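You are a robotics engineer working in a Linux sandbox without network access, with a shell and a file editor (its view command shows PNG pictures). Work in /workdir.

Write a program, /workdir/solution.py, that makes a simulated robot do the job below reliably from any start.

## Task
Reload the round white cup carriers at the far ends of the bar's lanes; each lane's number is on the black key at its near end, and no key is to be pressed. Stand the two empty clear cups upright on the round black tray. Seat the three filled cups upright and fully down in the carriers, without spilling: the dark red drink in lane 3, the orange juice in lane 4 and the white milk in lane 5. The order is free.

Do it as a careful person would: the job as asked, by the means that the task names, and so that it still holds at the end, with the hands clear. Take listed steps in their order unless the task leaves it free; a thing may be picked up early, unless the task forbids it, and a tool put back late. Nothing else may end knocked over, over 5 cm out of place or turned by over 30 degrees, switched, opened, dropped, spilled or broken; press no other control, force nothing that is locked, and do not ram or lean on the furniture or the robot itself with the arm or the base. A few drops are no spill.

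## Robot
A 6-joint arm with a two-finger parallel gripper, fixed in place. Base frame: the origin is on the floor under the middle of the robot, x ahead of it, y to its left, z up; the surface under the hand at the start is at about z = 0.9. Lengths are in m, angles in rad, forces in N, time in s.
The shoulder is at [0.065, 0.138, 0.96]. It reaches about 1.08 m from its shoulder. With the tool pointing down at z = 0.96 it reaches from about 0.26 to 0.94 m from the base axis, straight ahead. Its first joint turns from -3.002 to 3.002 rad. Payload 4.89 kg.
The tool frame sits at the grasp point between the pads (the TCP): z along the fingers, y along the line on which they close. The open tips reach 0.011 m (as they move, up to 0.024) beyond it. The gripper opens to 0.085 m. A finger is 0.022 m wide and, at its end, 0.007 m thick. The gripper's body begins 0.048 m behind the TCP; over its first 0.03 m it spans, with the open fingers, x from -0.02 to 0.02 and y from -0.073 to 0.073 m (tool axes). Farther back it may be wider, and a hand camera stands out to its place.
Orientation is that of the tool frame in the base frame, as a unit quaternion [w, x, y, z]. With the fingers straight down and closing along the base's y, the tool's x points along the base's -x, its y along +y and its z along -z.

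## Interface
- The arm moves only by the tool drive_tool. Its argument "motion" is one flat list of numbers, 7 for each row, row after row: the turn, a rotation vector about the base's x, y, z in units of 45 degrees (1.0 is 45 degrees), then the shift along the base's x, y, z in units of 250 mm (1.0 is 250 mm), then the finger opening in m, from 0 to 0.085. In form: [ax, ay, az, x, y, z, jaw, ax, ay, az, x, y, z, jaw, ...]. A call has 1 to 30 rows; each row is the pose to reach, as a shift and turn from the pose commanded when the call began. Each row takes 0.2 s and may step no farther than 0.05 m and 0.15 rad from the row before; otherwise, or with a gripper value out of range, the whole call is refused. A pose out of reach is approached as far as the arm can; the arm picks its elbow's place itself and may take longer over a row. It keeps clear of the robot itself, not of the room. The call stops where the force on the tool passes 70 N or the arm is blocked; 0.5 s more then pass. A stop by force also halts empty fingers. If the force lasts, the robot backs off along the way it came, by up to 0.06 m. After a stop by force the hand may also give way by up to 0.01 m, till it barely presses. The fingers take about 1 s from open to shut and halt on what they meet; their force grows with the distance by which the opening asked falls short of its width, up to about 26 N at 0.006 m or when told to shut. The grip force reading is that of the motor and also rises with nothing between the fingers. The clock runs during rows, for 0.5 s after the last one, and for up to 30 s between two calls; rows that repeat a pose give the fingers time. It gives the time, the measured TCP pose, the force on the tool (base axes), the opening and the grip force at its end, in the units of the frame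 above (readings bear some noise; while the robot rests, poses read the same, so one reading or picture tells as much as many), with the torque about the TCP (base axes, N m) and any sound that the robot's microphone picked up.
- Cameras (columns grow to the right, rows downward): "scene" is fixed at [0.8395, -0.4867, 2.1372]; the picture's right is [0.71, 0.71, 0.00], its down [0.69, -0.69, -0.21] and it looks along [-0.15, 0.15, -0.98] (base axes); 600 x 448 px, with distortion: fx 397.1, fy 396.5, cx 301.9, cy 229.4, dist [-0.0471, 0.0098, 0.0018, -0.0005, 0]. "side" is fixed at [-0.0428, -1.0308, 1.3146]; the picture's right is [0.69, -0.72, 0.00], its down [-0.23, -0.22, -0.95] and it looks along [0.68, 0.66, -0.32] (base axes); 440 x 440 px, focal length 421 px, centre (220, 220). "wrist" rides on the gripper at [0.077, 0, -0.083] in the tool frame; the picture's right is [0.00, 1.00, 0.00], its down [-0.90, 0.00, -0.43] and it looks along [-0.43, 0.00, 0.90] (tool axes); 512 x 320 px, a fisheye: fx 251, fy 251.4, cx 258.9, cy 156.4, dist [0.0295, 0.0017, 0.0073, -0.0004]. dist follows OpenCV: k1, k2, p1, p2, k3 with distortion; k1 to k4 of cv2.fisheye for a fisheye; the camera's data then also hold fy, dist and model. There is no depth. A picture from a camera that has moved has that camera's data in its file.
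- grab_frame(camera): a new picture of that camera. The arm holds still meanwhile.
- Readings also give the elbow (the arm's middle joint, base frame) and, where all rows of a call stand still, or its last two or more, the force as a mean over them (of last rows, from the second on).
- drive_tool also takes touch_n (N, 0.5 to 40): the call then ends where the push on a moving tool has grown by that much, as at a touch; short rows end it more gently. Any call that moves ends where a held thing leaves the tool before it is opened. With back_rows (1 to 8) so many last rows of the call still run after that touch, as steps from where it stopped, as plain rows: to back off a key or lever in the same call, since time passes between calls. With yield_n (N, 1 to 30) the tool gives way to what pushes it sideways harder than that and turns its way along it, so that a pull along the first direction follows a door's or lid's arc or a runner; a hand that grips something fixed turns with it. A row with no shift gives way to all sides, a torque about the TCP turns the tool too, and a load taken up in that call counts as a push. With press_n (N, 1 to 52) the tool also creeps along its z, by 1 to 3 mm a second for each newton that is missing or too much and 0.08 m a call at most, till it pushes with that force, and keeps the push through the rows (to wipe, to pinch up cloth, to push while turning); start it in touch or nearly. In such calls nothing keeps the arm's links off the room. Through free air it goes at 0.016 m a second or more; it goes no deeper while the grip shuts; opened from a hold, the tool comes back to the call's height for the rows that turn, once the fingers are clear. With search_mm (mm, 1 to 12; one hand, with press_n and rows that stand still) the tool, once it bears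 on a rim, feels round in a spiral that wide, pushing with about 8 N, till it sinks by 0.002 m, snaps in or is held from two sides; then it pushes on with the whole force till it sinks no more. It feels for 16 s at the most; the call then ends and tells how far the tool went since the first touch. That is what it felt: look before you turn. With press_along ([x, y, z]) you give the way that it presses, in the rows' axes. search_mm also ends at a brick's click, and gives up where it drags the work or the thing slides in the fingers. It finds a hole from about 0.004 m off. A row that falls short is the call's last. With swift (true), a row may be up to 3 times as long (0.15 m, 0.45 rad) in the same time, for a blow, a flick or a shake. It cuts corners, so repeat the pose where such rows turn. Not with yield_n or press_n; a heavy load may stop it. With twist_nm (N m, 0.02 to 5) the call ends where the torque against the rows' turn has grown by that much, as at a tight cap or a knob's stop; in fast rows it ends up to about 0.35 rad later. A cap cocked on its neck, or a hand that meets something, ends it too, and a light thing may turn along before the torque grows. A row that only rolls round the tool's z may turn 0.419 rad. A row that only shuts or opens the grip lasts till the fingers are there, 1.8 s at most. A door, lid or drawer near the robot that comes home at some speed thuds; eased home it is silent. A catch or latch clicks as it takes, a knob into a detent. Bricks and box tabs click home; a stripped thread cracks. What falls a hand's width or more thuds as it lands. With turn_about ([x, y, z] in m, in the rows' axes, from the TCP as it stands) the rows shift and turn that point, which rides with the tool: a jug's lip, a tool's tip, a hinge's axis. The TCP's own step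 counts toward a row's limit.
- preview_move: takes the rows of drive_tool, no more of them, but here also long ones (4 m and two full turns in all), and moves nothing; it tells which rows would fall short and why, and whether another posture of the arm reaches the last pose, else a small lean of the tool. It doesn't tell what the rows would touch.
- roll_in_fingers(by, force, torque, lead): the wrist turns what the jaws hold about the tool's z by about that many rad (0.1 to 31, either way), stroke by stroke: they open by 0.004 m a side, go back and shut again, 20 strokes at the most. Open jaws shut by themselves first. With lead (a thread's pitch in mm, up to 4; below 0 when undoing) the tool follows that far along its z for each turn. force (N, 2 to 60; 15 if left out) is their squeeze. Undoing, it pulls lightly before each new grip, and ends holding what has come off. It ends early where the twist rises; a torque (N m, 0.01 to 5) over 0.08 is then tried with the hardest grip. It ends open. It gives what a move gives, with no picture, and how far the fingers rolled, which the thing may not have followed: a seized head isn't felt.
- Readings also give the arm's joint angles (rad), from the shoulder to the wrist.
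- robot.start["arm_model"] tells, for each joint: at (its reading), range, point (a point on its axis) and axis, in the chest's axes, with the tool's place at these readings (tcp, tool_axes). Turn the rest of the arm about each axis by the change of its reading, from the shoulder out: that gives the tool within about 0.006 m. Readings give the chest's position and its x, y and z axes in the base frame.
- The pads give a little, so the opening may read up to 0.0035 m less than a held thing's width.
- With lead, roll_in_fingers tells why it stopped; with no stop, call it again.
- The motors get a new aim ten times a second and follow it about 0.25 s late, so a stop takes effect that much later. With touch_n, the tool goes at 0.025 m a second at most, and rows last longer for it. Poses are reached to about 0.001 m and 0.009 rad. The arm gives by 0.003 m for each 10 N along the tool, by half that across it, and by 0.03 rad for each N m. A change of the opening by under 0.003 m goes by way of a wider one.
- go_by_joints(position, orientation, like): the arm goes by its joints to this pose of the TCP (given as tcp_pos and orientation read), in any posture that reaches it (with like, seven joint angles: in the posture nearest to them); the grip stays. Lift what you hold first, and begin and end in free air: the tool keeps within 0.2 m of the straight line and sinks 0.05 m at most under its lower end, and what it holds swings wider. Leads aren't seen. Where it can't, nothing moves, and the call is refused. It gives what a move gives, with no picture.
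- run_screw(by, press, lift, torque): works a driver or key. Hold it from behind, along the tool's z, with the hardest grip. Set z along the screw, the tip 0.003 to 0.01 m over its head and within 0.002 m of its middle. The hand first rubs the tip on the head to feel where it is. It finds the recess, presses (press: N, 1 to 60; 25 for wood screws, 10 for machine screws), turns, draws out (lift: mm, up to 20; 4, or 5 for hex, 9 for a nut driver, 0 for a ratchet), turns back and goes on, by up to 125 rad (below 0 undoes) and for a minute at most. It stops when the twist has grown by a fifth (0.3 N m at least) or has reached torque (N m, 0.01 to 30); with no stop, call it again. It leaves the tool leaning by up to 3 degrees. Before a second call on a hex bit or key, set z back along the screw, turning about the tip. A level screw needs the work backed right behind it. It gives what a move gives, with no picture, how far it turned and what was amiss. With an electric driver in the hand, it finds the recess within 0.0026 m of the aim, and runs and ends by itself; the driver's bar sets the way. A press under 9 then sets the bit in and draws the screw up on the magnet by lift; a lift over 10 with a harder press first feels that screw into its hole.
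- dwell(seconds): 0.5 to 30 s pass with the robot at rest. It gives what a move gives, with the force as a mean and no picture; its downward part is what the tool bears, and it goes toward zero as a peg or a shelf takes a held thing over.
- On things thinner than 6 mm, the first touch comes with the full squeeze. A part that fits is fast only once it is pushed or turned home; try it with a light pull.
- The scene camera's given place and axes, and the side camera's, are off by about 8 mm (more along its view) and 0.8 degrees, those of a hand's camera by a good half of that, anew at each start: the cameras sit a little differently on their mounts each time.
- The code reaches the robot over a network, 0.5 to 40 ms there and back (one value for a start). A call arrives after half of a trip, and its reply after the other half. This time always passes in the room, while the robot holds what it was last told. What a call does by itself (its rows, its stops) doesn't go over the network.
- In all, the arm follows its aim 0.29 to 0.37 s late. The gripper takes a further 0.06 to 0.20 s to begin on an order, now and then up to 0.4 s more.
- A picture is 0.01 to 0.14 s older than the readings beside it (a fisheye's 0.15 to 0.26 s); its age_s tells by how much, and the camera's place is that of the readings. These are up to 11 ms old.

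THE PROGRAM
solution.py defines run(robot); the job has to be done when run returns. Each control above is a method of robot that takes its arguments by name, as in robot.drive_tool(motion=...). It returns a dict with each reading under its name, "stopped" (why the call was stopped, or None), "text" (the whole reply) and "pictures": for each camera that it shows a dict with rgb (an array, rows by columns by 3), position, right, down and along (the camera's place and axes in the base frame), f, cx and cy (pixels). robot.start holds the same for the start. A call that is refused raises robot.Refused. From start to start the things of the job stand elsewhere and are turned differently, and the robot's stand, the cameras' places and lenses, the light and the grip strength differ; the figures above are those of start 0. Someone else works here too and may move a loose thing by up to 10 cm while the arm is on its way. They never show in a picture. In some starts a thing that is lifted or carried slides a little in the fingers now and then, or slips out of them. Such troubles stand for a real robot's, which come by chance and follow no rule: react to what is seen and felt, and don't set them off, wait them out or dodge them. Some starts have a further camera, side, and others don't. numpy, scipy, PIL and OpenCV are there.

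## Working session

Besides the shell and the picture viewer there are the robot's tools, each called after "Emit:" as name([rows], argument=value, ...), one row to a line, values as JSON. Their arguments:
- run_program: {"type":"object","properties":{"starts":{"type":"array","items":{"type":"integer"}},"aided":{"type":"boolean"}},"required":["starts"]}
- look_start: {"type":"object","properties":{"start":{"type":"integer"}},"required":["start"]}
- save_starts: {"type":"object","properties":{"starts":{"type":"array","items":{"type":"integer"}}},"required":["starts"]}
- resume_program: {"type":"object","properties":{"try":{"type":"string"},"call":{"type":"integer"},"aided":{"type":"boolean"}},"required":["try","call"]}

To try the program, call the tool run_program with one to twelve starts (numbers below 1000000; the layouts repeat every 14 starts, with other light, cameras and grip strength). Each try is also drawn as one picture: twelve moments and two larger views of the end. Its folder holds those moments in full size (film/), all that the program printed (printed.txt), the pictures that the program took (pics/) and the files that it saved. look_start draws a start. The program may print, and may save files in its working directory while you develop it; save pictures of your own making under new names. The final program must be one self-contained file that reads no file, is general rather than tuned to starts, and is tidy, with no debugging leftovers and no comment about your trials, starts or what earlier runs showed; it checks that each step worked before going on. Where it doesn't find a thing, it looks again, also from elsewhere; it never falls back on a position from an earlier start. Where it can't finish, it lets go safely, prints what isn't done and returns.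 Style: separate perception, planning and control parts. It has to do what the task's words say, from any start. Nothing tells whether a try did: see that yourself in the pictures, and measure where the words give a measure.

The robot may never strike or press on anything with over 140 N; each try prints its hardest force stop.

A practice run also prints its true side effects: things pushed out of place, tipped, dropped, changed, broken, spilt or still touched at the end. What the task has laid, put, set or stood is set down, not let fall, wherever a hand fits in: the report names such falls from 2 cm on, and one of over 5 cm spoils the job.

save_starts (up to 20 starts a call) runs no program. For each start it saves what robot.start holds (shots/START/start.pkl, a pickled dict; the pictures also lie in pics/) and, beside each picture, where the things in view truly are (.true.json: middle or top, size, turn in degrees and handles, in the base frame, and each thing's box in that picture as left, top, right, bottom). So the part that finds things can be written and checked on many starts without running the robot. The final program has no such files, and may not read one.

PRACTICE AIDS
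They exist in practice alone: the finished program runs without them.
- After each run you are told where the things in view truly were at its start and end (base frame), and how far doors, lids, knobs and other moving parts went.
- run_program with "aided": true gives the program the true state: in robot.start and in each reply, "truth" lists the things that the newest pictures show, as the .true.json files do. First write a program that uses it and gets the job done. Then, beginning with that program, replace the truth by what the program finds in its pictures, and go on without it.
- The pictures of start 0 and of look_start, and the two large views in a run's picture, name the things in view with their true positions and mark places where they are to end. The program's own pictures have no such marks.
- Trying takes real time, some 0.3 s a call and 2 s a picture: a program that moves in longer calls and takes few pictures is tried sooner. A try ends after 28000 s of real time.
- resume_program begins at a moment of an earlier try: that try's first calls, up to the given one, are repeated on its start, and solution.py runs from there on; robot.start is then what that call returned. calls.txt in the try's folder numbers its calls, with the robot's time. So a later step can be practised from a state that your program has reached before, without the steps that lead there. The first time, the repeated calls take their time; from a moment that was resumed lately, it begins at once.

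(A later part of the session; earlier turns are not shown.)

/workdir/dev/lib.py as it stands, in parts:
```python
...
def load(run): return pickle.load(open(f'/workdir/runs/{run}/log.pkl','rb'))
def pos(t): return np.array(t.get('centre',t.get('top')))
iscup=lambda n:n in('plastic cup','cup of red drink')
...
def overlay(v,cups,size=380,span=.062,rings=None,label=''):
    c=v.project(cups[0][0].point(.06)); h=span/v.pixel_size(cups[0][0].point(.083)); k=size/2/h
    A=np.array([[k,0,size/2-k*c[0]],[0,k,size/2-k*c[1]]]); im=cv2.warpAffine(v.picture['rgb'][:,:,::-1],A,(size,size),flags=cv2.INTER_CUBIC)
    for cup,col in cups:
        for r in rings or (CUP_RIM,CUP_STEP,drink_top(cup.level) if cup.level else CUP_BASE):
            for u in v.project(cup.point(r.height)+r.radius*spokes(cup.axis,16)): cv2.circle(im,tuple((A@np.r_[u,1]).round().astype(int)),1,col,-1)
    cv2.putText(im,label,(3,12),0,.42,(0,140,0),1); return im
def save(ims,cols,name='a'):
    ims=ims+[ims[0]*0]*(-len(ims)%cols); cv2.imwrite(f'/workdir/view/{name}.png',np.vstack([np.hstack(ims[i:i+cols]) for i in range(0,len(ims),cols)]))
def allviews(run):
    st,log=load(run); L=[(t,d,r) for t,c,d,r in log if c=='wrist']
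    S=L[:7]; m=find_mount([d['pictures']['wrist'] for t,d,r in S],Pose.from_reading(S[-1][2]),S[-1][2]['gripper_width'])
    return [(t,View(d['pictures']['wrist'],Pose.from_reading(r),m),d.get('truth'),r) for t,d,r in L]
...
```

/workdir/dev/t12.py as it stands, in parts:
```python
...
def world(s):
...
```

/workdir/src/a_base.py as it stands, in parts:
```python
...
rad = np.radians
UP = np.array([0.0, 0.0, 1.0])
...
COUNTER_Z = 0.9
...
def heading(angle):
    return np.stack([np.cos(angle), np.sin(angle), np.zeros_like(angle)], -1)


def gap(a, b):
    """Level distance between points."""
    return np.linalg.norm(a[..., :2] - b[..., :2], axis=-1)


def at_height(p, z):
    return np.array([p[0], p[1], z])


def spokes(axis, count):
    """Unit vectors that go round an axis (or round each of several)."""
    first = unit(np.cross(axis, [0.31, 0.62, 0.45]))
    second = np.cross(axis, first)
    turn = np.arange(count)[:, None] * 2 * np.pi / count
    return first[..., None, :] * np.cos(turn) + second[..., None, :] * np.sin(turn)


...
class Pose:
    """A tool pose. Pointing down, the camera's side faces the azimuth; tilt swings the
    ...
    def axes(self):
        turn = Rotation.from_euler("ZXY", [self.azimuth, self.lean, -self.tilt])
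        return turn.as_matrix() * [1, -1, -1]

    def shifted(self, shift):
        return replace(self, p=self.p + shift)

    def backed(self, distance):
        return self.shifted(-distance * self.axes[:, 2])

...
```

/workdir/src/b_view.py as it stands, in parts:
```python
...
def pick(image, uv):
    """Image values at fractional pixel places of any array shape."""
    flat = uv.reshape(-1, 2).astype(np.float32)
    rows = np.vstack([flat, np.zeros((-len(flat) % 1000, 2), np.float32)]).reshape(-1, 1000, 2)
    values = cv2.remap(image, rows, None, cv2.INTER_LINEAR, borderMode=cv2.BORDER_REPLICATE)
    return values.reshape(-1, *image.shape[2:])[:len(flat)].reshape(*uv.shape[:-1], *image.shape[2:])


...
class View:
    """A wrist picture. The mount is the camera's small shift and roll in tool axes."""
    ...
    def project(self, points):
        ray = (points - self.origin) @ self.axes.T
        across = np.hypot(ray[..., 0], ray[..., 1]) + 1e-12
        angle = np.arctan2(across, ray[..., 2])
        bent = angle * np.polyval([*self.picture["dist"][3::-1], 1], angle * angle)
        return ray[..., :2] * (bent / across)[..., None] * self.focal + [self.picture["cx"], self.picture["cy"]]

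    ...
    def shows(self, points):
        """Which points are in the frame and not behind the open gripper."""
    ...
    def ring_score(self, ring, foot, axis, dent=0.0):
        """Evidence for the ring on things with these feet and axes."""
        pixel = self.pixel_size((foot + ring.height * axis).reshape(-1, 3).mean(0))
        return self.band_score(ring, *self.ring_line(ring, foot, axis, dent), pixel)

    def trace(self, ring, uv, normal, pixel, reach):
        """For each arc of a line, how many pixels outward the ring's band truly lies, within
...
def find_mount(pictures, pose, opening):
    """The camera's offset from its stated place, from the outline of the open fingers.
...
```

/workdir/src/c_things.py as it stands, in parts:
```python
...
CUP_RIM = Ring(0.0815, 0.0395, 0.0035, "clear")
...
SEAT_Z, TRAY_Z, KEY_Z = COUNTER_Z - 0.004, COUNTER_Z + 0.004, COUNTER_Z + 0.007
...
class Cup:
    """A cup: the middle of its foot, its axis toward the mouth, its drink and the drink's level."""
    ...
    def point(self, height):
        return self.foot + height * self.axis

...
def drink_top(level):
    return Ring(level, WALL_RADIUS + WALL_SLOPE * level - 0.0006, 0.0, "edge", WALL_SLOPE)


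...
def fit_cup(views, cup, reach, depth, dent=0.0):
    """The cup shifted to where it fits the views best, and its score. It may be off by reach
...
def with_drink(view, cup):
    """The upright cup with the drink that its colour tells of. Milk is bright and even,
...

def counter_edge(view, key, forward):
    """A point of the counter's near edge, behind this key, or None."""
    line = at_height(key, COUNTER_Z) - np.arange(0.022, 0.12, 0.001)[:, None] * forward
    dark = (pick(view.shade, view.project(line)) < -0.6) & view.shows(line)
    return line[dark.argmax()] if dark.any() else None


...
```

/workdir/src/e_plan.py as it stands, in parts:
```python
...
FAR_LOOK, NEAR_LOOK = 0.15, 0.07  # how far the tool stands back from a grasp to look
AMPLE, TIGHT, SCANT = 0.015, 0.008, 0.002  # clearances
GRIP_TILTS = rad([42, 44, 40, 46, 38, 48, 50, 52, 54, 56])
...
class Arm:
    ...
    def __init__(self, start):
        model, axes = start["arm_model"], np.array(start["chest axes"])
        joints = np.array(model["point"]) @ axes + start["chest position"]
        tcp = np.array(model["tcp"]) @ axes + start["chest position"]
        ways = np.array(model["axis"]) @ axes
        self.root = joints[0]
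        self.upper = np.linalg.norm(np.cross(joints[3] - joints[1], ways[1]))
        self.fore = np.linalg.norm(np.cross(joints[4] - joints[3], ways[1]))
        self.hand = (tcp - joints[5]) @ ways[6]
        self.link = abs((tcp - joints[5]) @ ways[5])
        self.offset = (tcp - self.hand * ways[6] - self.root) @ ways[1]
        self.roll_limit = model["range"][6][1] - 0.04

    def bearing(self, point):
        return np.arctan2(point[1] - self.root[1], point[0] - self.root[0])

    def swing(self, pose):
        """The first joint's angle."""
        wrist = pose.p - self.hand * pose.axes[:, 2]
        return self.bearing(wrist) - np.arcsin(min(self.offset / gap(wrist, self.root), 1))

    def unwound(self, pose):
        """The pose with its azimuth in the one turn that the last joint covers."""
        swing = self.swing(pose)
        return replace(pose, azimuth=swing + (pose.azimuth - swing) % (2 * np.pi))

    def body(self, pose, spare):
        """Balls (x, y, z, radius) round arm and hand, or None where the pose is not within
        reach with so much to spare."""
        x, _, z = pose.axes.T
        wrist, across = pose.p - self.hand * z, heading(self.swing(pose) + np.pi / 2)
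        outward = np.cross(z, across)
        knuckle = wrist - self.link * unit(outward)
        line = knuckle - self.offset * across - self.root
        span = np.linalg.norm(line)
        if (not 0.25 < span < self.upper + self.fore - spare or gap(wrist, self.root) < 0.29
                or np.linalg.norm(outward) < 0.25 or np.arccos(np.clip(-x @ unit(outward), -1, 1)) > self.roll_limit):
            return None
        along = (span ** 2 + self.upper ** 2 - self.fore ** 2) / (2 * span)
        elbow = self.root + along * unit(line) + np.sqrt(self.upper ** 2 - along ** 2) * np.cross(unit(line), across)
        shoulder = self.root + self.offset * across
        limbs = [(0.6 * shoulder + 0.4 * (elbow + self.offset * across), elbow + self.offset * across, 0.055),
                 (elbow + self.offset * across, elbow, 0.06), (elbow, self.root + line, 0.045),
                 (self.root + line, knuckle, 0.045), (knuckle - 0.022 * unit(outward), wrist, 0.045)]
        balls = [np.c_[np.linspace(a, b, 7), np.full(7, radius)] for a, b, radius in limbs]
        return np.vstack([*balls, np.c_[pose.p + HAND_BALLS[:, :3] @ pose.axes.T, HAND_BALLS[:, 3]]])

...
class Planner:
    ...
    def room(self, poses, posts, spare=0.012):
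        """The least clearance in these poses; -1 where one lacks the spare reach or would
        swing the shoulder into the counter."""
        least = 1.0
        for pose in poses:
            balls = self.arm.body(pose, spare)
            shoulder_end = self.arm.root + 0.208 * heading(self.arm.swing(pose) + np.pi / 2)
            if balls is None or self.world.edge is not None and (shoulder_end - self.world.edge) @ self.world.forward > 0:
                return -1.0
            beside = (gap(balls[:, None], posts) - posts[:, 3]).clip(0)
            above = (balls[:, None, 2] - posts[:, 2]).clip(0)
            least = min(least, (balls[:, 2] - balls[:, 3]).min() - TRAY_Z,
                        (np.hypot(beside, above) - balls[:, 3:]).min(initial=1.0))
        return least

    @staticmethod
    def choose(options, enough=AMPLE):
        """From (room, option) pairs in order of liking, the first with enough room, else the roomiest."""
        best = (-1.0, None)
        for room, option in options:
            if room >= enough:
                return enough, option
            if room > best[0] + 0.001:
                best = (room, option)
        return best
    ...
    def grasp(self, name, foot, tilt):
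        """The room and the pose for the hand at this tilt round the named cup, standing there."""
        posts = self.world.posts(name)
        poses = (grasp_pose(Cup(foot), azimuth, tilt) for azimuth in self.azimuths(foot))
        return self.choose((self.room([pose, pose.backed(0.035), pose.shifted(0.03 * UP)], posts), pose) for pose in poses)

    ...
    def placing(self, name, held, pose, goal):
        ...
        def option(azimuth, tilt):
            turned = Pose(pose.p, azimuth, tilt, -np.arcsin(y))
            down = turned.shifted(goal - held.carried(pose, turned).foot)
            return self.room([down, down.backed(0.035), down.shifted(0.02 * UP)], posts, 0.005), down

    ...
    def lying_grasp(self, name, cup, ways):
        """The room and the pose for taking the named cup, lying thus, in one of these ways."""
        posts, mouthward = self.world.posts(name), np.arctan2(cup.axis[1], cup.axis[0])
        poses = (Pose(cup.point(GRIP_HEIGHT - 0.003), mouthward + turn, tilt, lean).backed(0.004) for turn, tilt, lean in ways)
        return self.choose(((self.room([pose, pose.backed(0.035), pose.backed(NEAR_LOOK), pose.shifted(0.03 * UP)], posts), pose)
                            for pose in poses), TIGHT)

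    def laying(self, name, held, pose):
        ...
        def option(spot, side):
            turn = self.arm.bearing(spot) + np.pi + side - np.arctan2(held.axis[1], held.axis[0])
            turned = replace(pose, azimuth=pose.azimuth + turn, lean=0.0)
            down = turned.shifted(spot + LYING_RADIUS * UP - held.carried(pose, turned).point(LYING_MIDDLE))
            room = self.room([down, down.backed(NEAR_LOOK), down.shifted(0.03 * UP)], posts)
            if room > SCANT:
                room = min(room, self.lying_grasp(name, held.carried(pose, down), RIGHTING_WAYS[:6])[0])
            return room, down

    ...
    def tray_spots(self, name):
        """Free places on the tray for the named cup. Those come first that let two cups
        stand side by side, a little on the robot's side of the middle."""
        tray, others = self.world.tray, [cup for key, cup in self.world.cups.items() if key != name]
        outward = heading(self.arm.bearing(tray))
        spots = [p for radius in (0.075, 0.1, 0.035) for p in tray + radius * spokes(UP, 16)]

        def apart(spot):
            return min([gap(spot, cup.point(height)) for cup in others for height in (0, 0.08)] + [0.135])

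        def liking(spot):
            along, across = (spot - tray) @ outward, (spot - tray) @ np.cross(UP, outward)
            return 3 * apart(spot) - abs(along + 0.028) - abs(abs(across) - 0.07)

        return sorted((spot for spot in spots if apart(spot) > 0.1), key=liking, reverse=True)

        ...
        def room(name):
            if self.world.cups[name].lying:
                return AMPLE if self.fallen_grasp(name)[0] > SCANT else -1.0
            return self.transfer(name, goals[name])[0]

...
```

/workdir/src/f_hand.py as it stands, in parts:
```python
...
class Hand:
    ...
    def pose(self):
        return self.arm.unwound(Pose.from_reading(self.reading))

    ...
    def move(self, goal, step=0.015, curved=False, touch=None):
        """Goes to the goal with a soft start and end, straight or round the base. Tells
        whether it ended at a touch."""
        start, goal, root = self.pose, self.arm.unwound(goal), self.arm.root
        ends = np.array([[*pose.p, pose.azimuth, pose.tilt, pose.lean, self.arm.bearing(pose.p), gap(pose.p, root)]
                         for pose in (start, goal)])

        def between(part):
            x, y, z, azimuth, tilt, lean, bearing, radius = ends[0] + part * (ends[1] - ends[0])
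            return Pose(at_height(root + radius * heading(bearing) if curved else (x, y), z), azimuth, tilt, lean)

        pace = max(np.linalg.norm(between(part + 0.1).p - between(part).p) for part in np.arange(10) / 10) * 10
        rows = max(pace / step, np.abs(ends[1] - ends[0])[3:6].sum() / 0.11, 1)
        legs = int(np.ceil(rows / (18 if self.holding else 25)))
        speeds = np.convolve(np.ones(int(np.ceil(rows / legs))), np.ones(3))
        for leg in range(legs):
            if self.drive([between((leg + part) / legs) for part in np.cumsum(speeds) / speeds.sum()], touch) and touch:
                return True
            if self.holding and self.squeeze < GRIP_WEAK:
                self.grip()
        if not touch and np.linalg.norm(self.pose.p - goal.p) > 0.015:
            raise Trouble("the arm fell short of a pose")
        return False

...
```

```bash
cd /workdir/dev && cat > t38.py <<'E'
from lib import *
ims=[]
for run in ['015_start9','015_start11','015_start3','015_start8']:
    V=[x for x in allviews(run) if 'read_keys' in x[0]]
    for t,v,T,r in V[:1]:
        key=min([pos(t) for t in T if 'key' in t['name']],key=lambda p:gap(p,v.pose.p))
        line=at_height(key,COUNTER_Z)-np.arange(.022,.12,.004)[:,None]*[1,0,0]
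        print(run,key,pick(v.shade,v.project(line)).round(1))
        im=v.picture['rgb'][:,:,::-1].copy()
        for d in (.04,.05,.06):
            for y in np.arange(-.1,.11,.02): cv2.circle(im,tuple(v.project(at_height(key,COUNTER_Z)+[-d,y,0]).round().astype(int).tolist()),1,(0,0,255),-1)
        ims.append(im)
save(ims,2)
E
python3 t38.py
```

```text
015_start9 [ 0.295 -0.085  0.904] [ 0.1  0.1  0.1  0.1  0.1 -0.8 -1.1 -1.1 -1.1 -1.1 -1.1 -1.1 -1.1 -1.1 -1.1 -1.1 -1.1 -1.2 -1.2 -1.3 -1.3 -1.3 -1.2 -1.2 -1.2]
015_start11 [ 0.345 -0.135  0.904] [-0.  -0.  -0.   0.   0.  -0.1 -0.2 -0.2 -0.3 -0.4 -1.7 -1.7 -1.7 -1.7 -1.7 -1.7 -1.7 -1.2 -1.  -1.  -1.  -1.  -1.  -1.  -1. ]
015_start3 [ 0.345 -0.135  0.904] [-0.1 -0.  -0.  -0.  -0.  -0.2 -0.2 -0.2 -0.3 -0.4 -1.6 -1.7 -1.7 -1.7 -1.7 -1.7 -1.8 -1.4 -1.1 -1.  -1.  -1.  -1.  -1.  -1. ]
015_start8 [0.345 0.005 0.904] [-0.   0.   0.   0.1  0.1 -0.6 -1.9 -1.9 -1.9 -1.9 -1.8 -1.8 -1.8 -1.8 -1.8 -1.8 -1.8 -1.8 -1.7 -1.7 -1.7 -1.8 -1.9 -1.8 -1.6]
```

View /workdir/view/a.png

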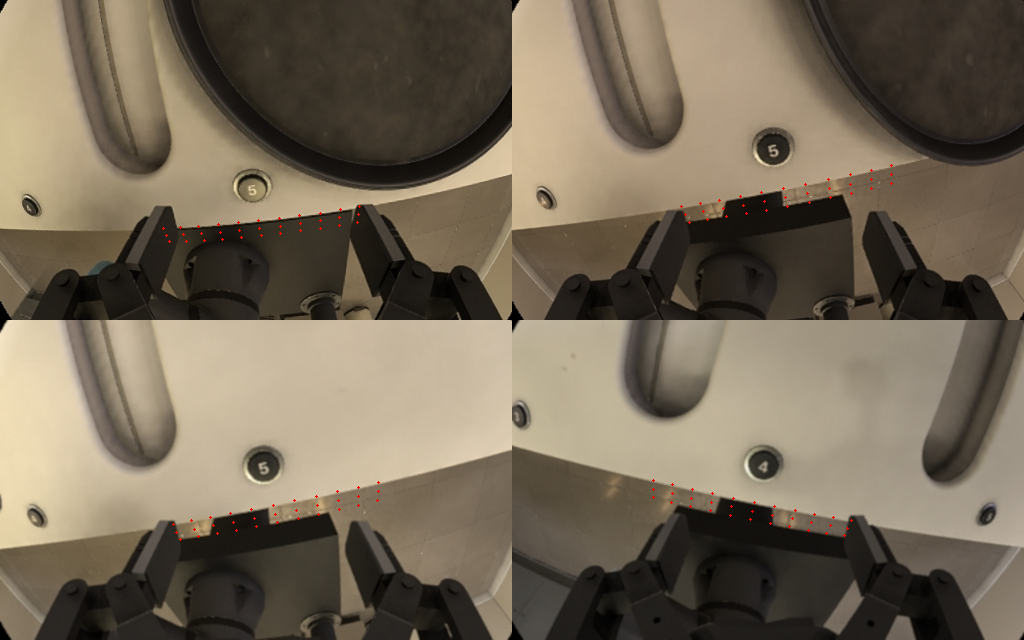

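```bash
cd /workdir && python3 - <<'E'
import re
def sub(f,a,b):
    s=open(f).read(); assert s.count(a)==1,(f,a,s.count(a)); open(f,'w').write(s.replace(a,b))
sub('src/c_things.py','''    """A point of the counter's near edge, behind this key, or None."""
    line = at_height(key, COUNTER_Z) - np.arange(0.022, 0.12, 0.001)[:, None] * forward
    dark = (pick(view.shade, view.project(line)) < -0.6) & view.shows(line)
    return line[dark.argmax()] if dark.any() else None
''','''    """A point of the counter's near edge, where the shade first drops behind this key."""
    line = at_height(key, COUNTER_Z) - np.arange(0.022, 0.1, 0.001)[:, None] * forward
    band = line + np.linspace(-0.06, 0.06, 13)[:, None, None] * np.cross(UP, forward)
    shade = pick(view.shade, view.project(band))
    drop = ((shade[:, :-4] - shade[:, 4:]).clip(0, 0.15) * view.shows(band[:, 4:])).mean(0)
    return line[4 + np.argmax(drop > 0.6 * drop.max())]
''')
sub('src/e_plan.py','''        self.roll_limit = model["range"][6][1] - 0.04
''','''        self.roll_limit = model["range"][6][1] - 0.04
        self.least_swing = rad(-62)  # cautious till the counter's edge has been seen

    def mind_edge(self, edge, forward):
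        """Limits the swing to the right, which brings the shoulder's housing toward the counter."""
        part = (edge - self.root) @ forward / SHOULDER_REACH
        self.least_swing = np.arctan2(forward[1], forward[0]) - (np.arcsin(part) if part < 1 else np.pi)
''')
sub('src/e_plan.py','''    def unwound(self, pose):''','''    def kept_off(self, pose):
        """The pose, shifted if need be to keep the wrist off the base and the shoulder off the counter."""
        wrist = pose.p - self.hand * pose.axes[:, 2]
        radius = max(gap(wrist, self.root), 0.27)
        bearing = max(self.bearing(wrist), self.least_swing + np.arcsin(self.offset / radius))
        return pose.shifted(at_height(self.root + radius * heading(bearing), wrist[2]) - wrist)

    def unwound(self, pose):''')
sub('src/e_plan.py','''        wrist, across = pose.p - self.hand * z, heading(self.swing(pose) + np.pi / 2)
''','''        wrist, swing = pose.p - self.hand * z, self.swing(pose)
        across = heading(swing + np.pi / 2)
''')
sub('src/e_plan.py','''or gap(wrist, self.root) < 0.29
''','''or gap(wrist, self.root) < 0.275 or swing < self.least_swing
''')
sub('src/e_plan.py','''        """The least clearance in these poses; -1 where one lacks the spare reach or would
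        swing the shoulder into the counter."""''','''        """The least clearance in these poses; -1 where one lacks the spare reach."""''')
sub('src/e_plan.py','''            shoulder_end = self.arm.root + 0.208 * heading(self.arm.swing(pose) + np.pi / 2)
            if balls is None or self.world.edge is not None and (shoulder_end - self.world.edge) @ self.world.forward > 0:
''','''            if balls is None:
''')
sub('src/e_plan.py','''    @staticmethod
    def choose(''','''    def room_to_work(self, pose, posts, spare=0.012):
        """The least clearance in a pose at a cup, on the way in and out, and on lifting."""
        return self.room([pose, pose.backed(NEAR_LOOK / 2), pose.backed(NEAR_LOOK), pose.shifted(0.025 * UP)], posts, spare)

    @staticmethod
    def choose(''')
sub('src/e_plan.py','''self.room([pose, pose.backed(0.035), pose.shifted(0.03 * UP)], posts), pose) for''','''self.room_to_work(pose, posts), pose) for''')
sub('src/e_plan.py','''self.room([down, down.backed(0.035), down.shifted(0.02 * UP)], posts, 0.005), down''','''self.room_to_work(down, posts, 0.005), down''')
sub('src/e_plan.py','''((self.room([pose, pose.backed(0.035), pose.backed(NEAR_LOOK), pose.shifted(0.03 * UP)], posts), pose)
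                            for pose in poses), TIGHT)''','''((self.room_to_work(pose, posts), pose) for pose in poses), TIGHT)''')
sub('src/e_plan.py','''self.room([down, down.backed(NEAR_LOOK), down.shifted(0.03 * UP)], posts)''','''self.room_to_work(down, posts)''')
sub('src/e_plan.py','''AMPLE, TIGHT, SCANT =''','''SHOULDER_REACH = 0.212  # of the shoulder's housing from the first joint's axis
AMPLE, TIGHT, SCANT =''')
sub('src/e_plan.py','''stand side by side, a little on the robot's side of the middle."""''','''stand side by side, in easy reach."""''')
sub('src/e_plan.py','''        outward = heading(self.arm.bearing(tray))
''','''        outward, handy = heading(self.arm.bearing(tray)), np.clip(0.6 - gap(tray, self.arm.root), -0.028, 0.06)
''')
sub('src/e_plan.py','abs(along + 0.028)','abs(along - handy)')
sub('src/f_hand.py','''self.pose, self.arm.unwound(goal), self.arm.root
''','''self.pose, self.arm.unwound(self.arm.kept_off(goal)), self.arm.root
''')
sub('src/f_hand.py','''            return Pose(at_height(root + radius * heading(bearing) if curved else (x, y), z), azimuth, tilt, lean)
''','''            place = at_height(root + radius * heading(bearing) if curved else (x, y), z)
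            return self.arm.kept_off(Pose(place, azimuth, tilt, lean))
''')
sub('src/g_job.py','''counter_edge(view, key, forward)
''','''counter_edge(view, key, forward)
                    self.arm.mind_edge(self.world.edge, forward)
''')
E
cd dev && cat > t38.py <<'E'
from lib import *
for f in sorted(glob.glob('../runs/01[0345]*/log.pkl')):
    run=f.split('/')[2]
    try: V=[x for x in allviews(run) if 'read_keys' in x[0]]
    except Exception as e: print(run,e); continue
    o=[]
    for t,v,T,r in V[:3]:
        key=min([pos(t) for t in T if 'key' in t['name']],key=lambda p:gap(p,v.pose.p))
        o.append(round(float((key-counter_edge(v,key,np.array([1.,0,0])))[0]),3))
    print(run,o,end='; ')
E
python3 t38.py; for s in 0 3; do echo; echo $s; grep -n "STOP\|lying \|END" ../runs/015_start$s/trace.txt | cut -c1-230; cat ../runs/015_start$s/printed.txt; done
```

```text
010_start0 []; 010_start1 []; 010_start2 []; 010_start3 []; 010_start4 []; 010_start5 []; 010_start6 []; 013_start0 [0.042, 0.042, 0.044]; 013_start4 [0.041, 0.042, 0.043]; 013_start8 [0.04, 0.041, 0.041]; 014_start0 []; 014_start11 []; 014_start3 []; 014_start4 []; 014_start8 []; 014_start9 []; 015_start0 [0.042, 0.041, 0.043]; 015_start11 [0.041, 0.041, 0.043]; 015_start3 [0.041, 0.042, 0.042]; 015_start4 [0.041, 0.042, 0.043]; 015_start8 [0.041, 0.041, 0.042]; 015_start9 [0.04, 0.041, 0.04]; 
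0
30:206.9 31 STOP call 93 stopped in row 3: the held thing left the tool; th [] [1.0027, 0.1183, 0.9532] [-0.2, 0.7, 0.6] 1.4
33:230.7 32 STOP call 103 stopped in row 9: the held thing left the tool; th [] [0.365, -0.5501, 1.0023] [1.0, 0.0, -1.8] 0.1
34:237.1 33 lying [0.37, 0.37, 0.08, 0.13, 0.19, 0.08, 0.07, 0.09] ('None [ 0.33   -0.5858  0.9317] lean 82.6@-60 err [1.1 3.8 1. ] true tilt 83', -60)
37:260.8 35 STOP call 117 stopped in row 3: the held thing left the tool; th [] [0.3561, -0.6374, 0.9399] [-0.2, -0.4, 0.8] 2.6
82:515.6 80 END real 805 cpu 74
first empty cup: a cup slipped out of the fingers
All cups are in place.

3
30:209.2 31 STOP call 95 stopped in row 3: the held thing left the tool; th [] [1.0087, -0.0517, 0.9522] [0.9, 1.3, 0.3] 0.1
31:226.5 31 STOP call 102 stopped in row 17: the held thing left the tool; t [] [0.3894, -0.6441, 1.0641] [-0.7, 0.5, 0.5] 0.2
32:230.4 32 lying [0.48, 0.48, 0.1, 0.11, 0.14, 0.48, 0.08, 0.07] ('None [ 0.4765 -0.6734  0.931 ] lean 81.6@-92 err [1.  1.1 1. ] true tilt 83', -92)
35:271.5 34 STOP call 121  ['heard: thud'] [0.4305, -0.6492, 1.0952] [0.3, 0.1, -0.5] 0.1
36:292.1 35 lying [0.4, 0.4, 0.1, 0.15, 0.1, 0.12, 0.1, 0.08] ('None [ 0.4511 -0.7046  0.931 ] lean 81.6@-50 err [0.2 1.4 1. ] true tilt 83', -50)
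39:355.2 38 lying [0.49, 0.49, 0.11, 0.49, 0.15, 0.14, 0.06, 0.08] ('None [ 0.4883 -0.6249  0.9333] lean 84.9@125 err [ 1.  -0.3  1. ] true tilt 83', 125)
62:524.5 62 STOP call 235 stopped in row 18: the held thing left the tool; t [] [0.8495, -0.2785, 1.0658] [-0.6, -0.3, -0.6] 0.2
63:528.4 63 lying [0.32, 0.32, 0.33, 0.11, 0.09, 0.11, 0.11, 0.11] ('None [ 0.9192 -0.3255  0.9278] lean 83.4@-19 err [ 0.8 -0.5 -0.5] true tilt 83', -19)
66:591.2 66 lying [0.48, 0.15, 0.15, 0.48, 0.09, 0.09, 0.08, 0.09] ('None [ 0.4945 -0.5834  0.9338] lean 84.5@126 err [ 1.4 -0.5  0.8] true tilt 83', 126)
92:748.0 91 END real 1075 cpu 84
first empty cup: a cup slipped out of the fingers
first empty cup: a cup slipped out of the fingers
second empty cup: a cup slipped out of the fingers
All cups are in place.
```

```bash
cd /workdir && python3 - <<'E'
import re,glob,collections,numpy as np
D=collections.defaultdict(list)
for f in glob.glob('runs/015*/trace.txt'):
    for l in open(f):
        m=re.match(r'\S+ \d+ (refit|cup_in_hand|let_go) (None|milk|red drink|orange juice) .* s (\S+)',l)
        if m: D[m[1],m[2]].append(float(m[3]))
for k,v in sorted(D.items()): print(k,len(v),np.percentile(v,[0,10,50]).round(2))
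E
grep -h "note_cups\|spot_again" runs/015_start{4,11}/trace.txt | cut -c1-150 | head -40
```

```text
('cup_in_hand', 'None') 49 [0.44 0.64 0.88]
('cup_in_hand', 'milk') 33 [0.23 0.28 0.6 ]
('cup_in_hand', 'orange juice') 23 [0.41 0.41 0.48]
('cup_in_hand', 'red drink') 24 [0.46 0.51 0.62]
('let_go', 'None') 11 [0.62 0.96 1.25]
('let_go', 'milk') 6 [0.35 0.42 0.53]
('let_go', 'orange juice') 5 [0.4  0.41 0.46]
('let_go', 'red drink') 6 [0.47 0.48 0.56]
('refit', 'None') 30 [0.16 0.27 0.42]
('refit', 'milk') 12 [0.45 0.46 0.57]
('refit', 'orange juice') 10 [0.43 0.48 0.56]
('refit', 'red drink') 12 [0.36 0.41 0.52]
66.3 11 note_cups [0.35] None [ 1.0122 -0.0501  0.8953] lean 0.0@0 err [ 0.2 -0.1 -0.7] true tilt 0
74.3 12 note_cups [0.21] None [1.0047 0.2201 0.8962] lean 0.0@0 err [-0.3  0.1  0.2] true tilt 0
82.2 13 note_cups [0.17] 
99.3 14 note_cups [0.43, 0.1] milk [ 0.9427 -0.4081  0.9007] lean 0.0@0 err [-0.3  0.9  0.7] true tilt 0
103.4 15 note_cups [0.35] red drink [ 0.5539 -0.2757  0.8989] lean 0.0@0 err [ 0.9  1.3 -1.1] true tilt 0
107.3 16 note_cups [0.41, 0.07] orange juice [ 0.9168 -0.5299  0.8926] lean 0.0@0 err [ 4.8 -1.9 -7.4] true tilt 0
131.0 18 spot_again [0.38, 0.39, 0.09, 0.07] red drink [ 0.5542 -0.2767  0.8973] lean 0.0@0 err [ 1.2  0.3 -2.7] true tilt 0
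195.5 29 spot_again [0.34, 0.34, 0.12, 0.05, 0.04] None [ 1.0116 -0.0494  0.8962] lean 0.0@0 err [-0.4  0.6  0.2] true tilt 0
259.5 40 spot_again [0.37, 0.4, 0.39] orange juice [ 0.9104 -0.526   0.8996] lean 0.0@0 err [-1.6  2.  -0.4] true tilt 0 | milk [ 0.9439 -0.4088  0.89
321.1 51 spot_again [0.2, 0.2, 0.01, 0.1, 0.04] None [1.0046 0.2199 0.8965] lean 0.0@0 err [-0.4 -0.1  0.5] true tilt 0
391.7 62 spot_again [0.45, 0.45] orange juice [ 0.9155 -0.5301  0.8937] lean 0.0@0 err [ 3.5 -2.1 -6.3] true tilt 0
441.6 72 spot_again [0.42, 0.42, 0.03, 0.02, 0.04] red drink [0.9929 0.4774 0.8955] lean 0.0@0 err [-0.1  0.4 -0.5] true tilt 0
445.1 73 spot_again [0.27, 0.28, 0.01, 0.06, 0.09] orange juice [1.0027 0.2206 0.8965] lean 0.0@0 err [-1.3  0.6  0.5] true tilt 0
448.6 74 spot_again [0.41, 0.41, 0.05, 0.06, 0.02] milk [ 1.0091 -0.0469  0.8962] lean 0.0@0 err [-0.9  1.1  0.2] true tilt 0
454.7 75 spot_again [1.13, 0.74, 1.13, 0.15, 0.06] None [ 0.5334 -0.5168  0.9046] lean 0.0@0 err [0.4 1.2 0.6] true tilt 0 | None [ 0.427  -0.5949  0.
457.6 76 spot_again [0.79, 0.85, 0.91, 0.05, 0.09] None [ 0.5345 -0.5172  0.9039] lean 0.0@0 err [ 1.5  0.8 -0.1] true tilt 0 | None [ 0.4278 -0.5939 
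75.5 12 note_cups [0.48] None [ 1.0121 -0.0502  0.8967] lean 0.0@0 err [ 0.1 -0.2  0.7] true tilt 0
83.1 13 note_cups [0.24] None [1.0051 0.2201 0.897 ] lean 0.0@0 err [0.1 0.1 1. ] true tilt 0
91.0 14 note_cups [0.16] 
106.3 15 note_cups [0.52] milk [ 0.941  -0.306   0.8996] lean 0.0@0 err [ 1.  -1.  -0.4] true tilt 0
109.0 16 note_cups [0.44] orange juice [ 0.8572 -0.4815  0.8982] lean 0.0@0 err [ 2.2 -1.5 -1.8] true tilt 0
112.2 17 note_cups [0.41, 0.05] red drink [ 0.7511 -0.1806  0.8991] lean 0.0@0 err [ 1.1 -0.6 -0.9] true tilt 0
129.6 19 spot_again [0.42, 0.43, 0.06, 0.05] red drink [ 0.7511 -0.1805  0.8991] lean 0.0@0 err [ 1.1 -0.5 -0.9] true tilt 0
189.6 30 spot_again [0.36, 0.36, 0.05, 0.12, 0.04] None [ 1.0122 -0.0499  0.8978] lean 0.0@0 err [0.2 0.1 1.8] true tilt 0
246.1 41 spot_again [0.54, 0.54, 0.05] milk [ 0.9412 -0.3059  0.8995] lean 0.0@0 err [ 1.2 -0.9 -0.5] true tilt 0
303.3 52 spot_again [0.22, 0.22, 0.11, 0.05, 0.09] None [1.005  0.22   0.8974] lean 0.0@0 err [0.  0.  1.4] true tilt 0
368.1 63 spot_again [0.45, 0.46] orange juice [ 0.8569 -0.4819  0.8982] lean 0.0@0 err [ 1.9 -1.9 -1.8] true tilt 0
416.8 73 spot_again [0.41, 0.41, 0.1, 0.06, 0.02] red drink [0.996  0.4768 0.8965] lean 0.0@0 err [0.  0.8 0.5] true tilt 0
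420.1 74 spot_again [0.34, 0.33, 0.09, 0.11, 0.07] orange juice [1.0082 0.2206 0.8951] lean 0.0@0 err [ 3.2  0.6 -0.9] true tilt 0
423.7 75 spot_again [0.5, 0.5, 0.08, 0.11, 0.04] milk [ 1.0129 -0.0509  0.8971] lean 0.0@0 err [0.9 0.1 1.1] true tilt 0
428.8 76 spot_again [1.11, 1.11, 0.63, 0.1, 0.06] None [ 0.5133 -0.2985  0.9058] lean 0.0@0 err [-0.7 -0.5  1.8] true tilt 0
431.8 77 spot_again [0.11, 1.09, 0.64, 0.05, 0.08] None [ 0.4096 -0.3881  0.9066] lean 0.0@0 err [-0.4 -0.1  2.6] true tilt 0 | None [ 0.5165 -0.2979 
```

```bash
cd /workdir/dev && cat > t39.py <<'E'
from lib import *
# set of near views of single cups / bare carriers with labels
out=[]
for f in sorted(glob.glob('../runs/*/log.pkl')):
    run=f.split('/')[2]
    if run[:3] not in('010','011','013','014','015'): continue
    try: V=allviews(run)
    except Exception as e: print(run,e); continue
    n=0
    for t,v,T,r in V[7:]:
        if not T or r['gripper_width']<.083 or abs(v.pose.tilt-rad(44))>rad(9): continue
        back=(v.pose.p[2]-.958)/np.cos(v.pose.tilt)
        if not .04<back<.21: continue
        aim=v.pose.backed(-back).p
        C=[x for x in T if iscup(x['name']) and x['tilt']<3 and gap(pos(x),aim)<.04]
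        out.append((run,t,v.picture,(v.pose.p,v.pose.azimuth,v.pose.tilt,v.pose.lean),np.r_[(v.origin-v.picture['position'])@v.pose.axes,0],back,aim,C[0] if C else None)); n+=1
    m=find_mount([x[1].picture for x in V[:7]],V[6][1].pose,V[6][3]['gripper_width'])
    for i in range(len(out)-n,len(out)): out[i]=out[i][:4]+(m,)+out[i][5:]
    print(run,n,end='; ')
pickle.dump(out,open('near.pkl','wb')); print(len(out)); print([o[7] for o in out if o[7]][:6])
E
python3 t39.py | cut -c1-2500
```

```text
010_start0 0; 010_start1 0; 010_start2 0; 010_start3 0; 010_start4 0; 010_start5 0; 010_start6 0; 011_start0 23; 011_start8 7; 013_start0 36; 013_start4 71; 013_start8 40; 014_start0 5; 014_start11 6; 014_start3 7; 014_start4 5; 014_start8 6; 014_start9 7; 015_start0 35; 015_start11 36; 015_start3 41; 015_start4 36; 015_start8 35; 015_start9 21; 417
[{'name': 'plastic cup', 'centre': [1.005, 0.12, 0.937], 'size': [0.077, 0.075, 0.082], 'yaw': -90.0, 'tilt': 0, 'foot_top_z': [0.895, 0.978]}, {'name': 'plastic cup', 'centre': [1.012, -0.15, 0.937], 'size': [0.077, 0.075, 0.082], 'yaw': -90.0, 'tilt': 0, 'foot_top_z': [0.895, 0.978]}, {'name': 'plastic cup', 'centre': [0.872, -0.5, 0.941], 'size': [0.077, 0.075, 0.082], 'yaw': 60.0, 'tilt': 0, 'foot_top_z': [0.9, 0.982]}, {'name': 'plastic cup', 'centre': [0.802, -0.671, 0.941], 'size': [0.077, 0.075, 0.082], 'yaw': -85.0, 'tilt': 0, 'foot_top_z': [0.9, 0.982]}, {'name': 'cup of red drink', 'centre': [0.711, -0.558, 0.941], 'size': [0.077, 0.075, 0.082], 'yaw': -163.0, 'tilt': 0, 'foot_top_z': [0.9, 0.982]}, {'name': 'cup of red drink', 'centre': [0.711, -0.558, 0.941], 'size': [0.077, 0.075, 0.082], 'yaw': -163.0, 'tilt': 0, 'foot_top_z': [0.9, 0.982]}]
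```

```bash
cd /workdir/dev && cat > t40.py <<'E'
from lib import *
S=pickle.load(open('near.pkl','rb')); R=[]
def feats(view,cup):
    pixels = view.rgb.reshape(-1, 3)
    white = np.median(pixels[pixels.sum(1) >= np.percentile(pixels.sum(1), 70)], 0)
    disc = cup.point(0.064) + np.linspace(0.004, 0.024, 6)[:, None, None] * spokes(UP, 24)
    colours = pick(view.rgb, view.project(disc)).reshape(-1, 3) / white
    red, _, blue = np.median(colours, 0)
    low, middle, high = np.percentile(colours.mean(1), [20, 50, 80])
    levels = np.arange(0.05, 0.074, 0.0005)
    tops = [view.ring_score(drink_top(level), cup.foot, cup.axis) for level in levels]
    return red,blue/red,(high-low)/max(middle,.01),max(tops),levels[np.argmax(tops)]
for i,(run,t,pic,pose,m,back,aim,c) in enumerate(S):
    v=View(pic,Pose(*pose),m)
    if c: g=Cup(pos(c)-.041*UP)
    elif aim[0]>.93 and ('check_goal' in t or 'find_carrier' in t): g=Cup(at_height(aim,SEAT_Z))
    else: continue
    cup=fit_cup([v],g,.006,.004)[0]; f=feats(v,cup); d=with_drink(v,cup); cup,s=fit_cup([v],d,.003,.002)
    where='bare' if not c else 'carrier' if pos(c)[2]<.939 else 'counter' if pos(c)[2]<.943 else 'tray'
    R.append((i,run,t,where,d.drink,back,*f,s))
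pickle.dump(R,open('feat.pkl','wb'))
import collections
D=collections.defaultdict(list)
for r in R: D[r[3],str(r[4])].append(r[5:])
print('back red b/r uneven top level score | red-uneven')
for k,v in sorted(D.items()):
    v=np.array(v); v=np.c_[v,v[:,1]-v[:,3]]; print(k,len(v)); print('  ',v.min(0).round(2)); print('  ',v.max(0).round(2))
E
python3 t40.py
```

```text
back red b/r uneven top level score | red-uneven
('bare', 'None') 2
   [0.07 0.73 1.12 0.12 0.4  0.07 0.09 0.6 ]
   [0.07 0.73 1.12 0.13 0.41 0.07 0.09 0.62]
('bare', 'milk') 35
   [0.07 0.78 1.01 0.11 0.34 0.05 0.13 0.63]
   [0.09 0.91 1.15 0.15 0.52 0.07 0.21 0.78]
('carrier', 'None') 68
   [0.06 0.57 0.98 0.25 0.35 0.05 0.07 0.16]
   [0.18 0.76 1.14 0.42 0.47 0.07 0.48 0.44]
('carrier', 'milk') 29
   [0.06 0.89 0.97 0.02 0.35 0.05 0.3  0.86]
   [0.19 0.99 1.04 0.04 0.66 0.07 0.54 0.95]
('carrier', 'orange juice') 28
   [0.06 0.75 0.07 0.02 0.35 0.05 0.23 0.7 ]
   [0.15 0.89 0.12 0.05 0.55 0.06 0.36 0.87]
('carrier', 'red drink') 23
   [ 0.06  0.15  0.11  0.09  0.8   0.07  0.35 -0.01]
   [0.15 0.19 0.25 0.16 0.89 0.07 0.51 0.11]
('counter', 'None') 2
   [0.1  0.86 0.86 0.08 0.13 0.05 0.04 0.76]
   [0.11 0.89 0.87 0.1  0.19 0.07 0.08 0.81]
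('counter', 'milk') 38
   [0.07 0.83 0.87 0.02 0.3  0.05 0.25 0.72]
   [0.15 0.98 0.93 0.11 0.5  0.07 0.57 0.96]
('counter', 'orange juice') 38
   [0.07 0.91 0.07 0.02 0.15 0.05 0.13 0.85]
   [0.15 1.01 0.11 0.06 0.58 0.07 0.6  0.99]
('counter', 'red drink') 40
   [0.07 0.16 0.16 0.06 0.3  0.05 0.08 0.05]
   [0.15 0.2  0.24 0.13 0.9  0.07 0.54 0.13]
('tray', 'None') 46
   [ 0.07  0.24  0.87  0.18  0.45  0.07  0.85 -0.17]
   [0.18 0.35 0.98 0.45 0.7  0.07 1.31 0.14]
```

```bash
cd /workdir/dev && cat > t41.py <<'E'
from lib import *
S=pickle.load(open('near.pkl','rb')); R=pickle.load(open('feat.pkl','rb'))
import collections
D=collections.defaultdict(list)
for r in R:
    run,t,pic,pose,m,back,aim,c=S[r[0]]
    if r[-1]<(.17 if r[4] is None else .27) and r[3]!='bare': print(r[0],run,t[-30:],r[3],r[4],np.round(r[5:],2))
    if r[4] in('milk',None) and r[3]!='tray':
        v=View(pic,Pose(*pose),m); g=Cup(pos(c)-.041*UP) if c else Cup(at_height(aim,SEAT_Z))
        cup,s=fit_cup([v],g,.006,.004); D[r[3],str(r[4])].append(s)
for k,v in sorted(D.items()): print(k,len(v),np.percentile(v,[0,5,20,50,95,100]).round(2))
E
python3 t41.py
```

```text
50 013_start0 set_down/let_go carrier orange juice [0.14 0.88 0.11 0.03 0.41 0.06 0.26]
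121 013_start4 survey/view_of carrier orange juice [0.1  0.78 0.08 0.03 0.51 0.06 0.26]
132 013_start4 survey/view_of carrier orange juice [0.1  0.78 0.08 0.03 0.47 0.06 0.23]
173 013_start8 review/view_of carrier orange juice [0.15 0.89 0.12 0.02 0.35 0.05 0.27]
182 014_start11 0_h72_b0_after carrier None [0.09 0.71 1.14 0.33 0.35 0.05 0.14]
183 014_start11 1_h68_b-3_near counter red drink [0.08 0.19 0.2  0.07 0.32 0.07 0.12]
184 014_start11 1_h68_b-3_after counter red drink [0.09 0.19 0.2  0.08 0.3  0.07 0.08]
185 014_start11 2_h72_b0_near counter orange juice [0.09 0.97 0.09 0.03 0.15 0.07 0.13]
186 014_start11 3_h76_b2_near counter None [0.1  0.89 0.87 0.08 0.13 0.07 0.08]
187 014_start11 3_h76_b2_after counter None [0.11 0.86 0.86 0.1  0.19 0.05 0.04]
188 014_start3 0_h72_b0_after carrier None [0.08 0.6  1.13 0.39 0.39 0.07 0.07]
195 014_start4 0_h72_b0_after carrier None [0.09 0.57 1.12 0.41 0.42 0.07 0.16]
197 014_start4 2_h72_b0_near counter orange juice [0.09 0.94 0.08 0.03 0.32 0.07 0.26]
198 014_start4 2_h72_b0_after counter orange juice [0.09 0.94 0.09 0.04 0.31 0.06 0.26]
200 014_start8 0_h72_b0_after carrier None [0.08 0.6  1.1  0.41 0.41 0.07 0.16]
204 014_start8 2_h72_b0_after counter orange juice [0.11 0.93 0.11 0.05 0.3  0.07 0.25]
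205 014_start8 3_h76_b2_near counter milk [0.1  0.83 0.91 0.11 0.3  0.07 0.25]
206 014_start9 0_h72_b0_after carrier None [0.08 0.58 1.06 0.42 0.4  0.07 0.09]
211 014_start9 3_h76_b2_near counter milk [0.09 0.92 0.93 0.1  0.36 0.07 0.26]
310 015_start3 pick_upright/close_in/refit carrier None [0.06 0.66 1.12 0.4  0.45 0.05 0.15]
318 015_start3 set_down/let_go carrier orange juice [0.07 0.82 0.12 0.04 0.5  0.06 0.27]
355 015_start4 set_down/let_go carrier orange juice [0.15 0.81 0.08 0.02 0.4  0.06 0.25]
374 015_start8 pick_upright carrier None [0.14 0.64 1.05 0.33 0.39 0.06 0.15]
('bare', 'None') 2 [0.09 0.09 0.09 0.09 0.09 0.09]
('bare', 'milk') 35 [0.03 0.04 0.05 0.06 0.09 0.1 ]
('carrier', 'None') 68 [0.07 0.15 0.19 0.27 0.44 0.48]
('carrier', 'milk') 29 [0.19 0.2  0.23 0.3  0.4  0.41]
('counter', 'None') 2 [0.04 0.04 0.05 0.06 0.08 0.08]
('counter', 'milk') 38 [0.17 0.21 0.32 0.39 0.44 0.46]
```

```bash
cd /workdir/dev && cat > t42.py <<'E'
from lib import *
S=pickle.load(open('near.pkl','rb')); R=pickle.load(open('feat.pkl','rb'))
E=sorted([r for r in R if r[3]=='carrier' and r[4] is None and r[1][:3]!='014'],key=lambda r:r[-1]); B=sorted([r for r in R if r[3]=='bare'],key=lambda r:-r[-1])
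ims=[]
for r in E[:5]+E[-1:]+B[:2]:
    run,t,pic,pose,m,back,aim,c=S[r[0]]; v=View(pic,Pose(*pose),m); g=Cup(pos(c)-.041*UP) if c else Cup(at_height(aim,SEAT_Z))
    cup,s=fit_cup([v],g,.006,.004)
    ims.append(overlay(v,[(cup,(0,0,255))],size=320,span=.075,rings=[CUP_RIM],label=f'{run} {r[3]} b{back:.2f} '+' '.join('%.2f'%v.ring_score(x,cup.foot,cup.axis) for x in cup.rings)))
save(ims,4)
E
python3 t42.py
```

```text
(no output)
```

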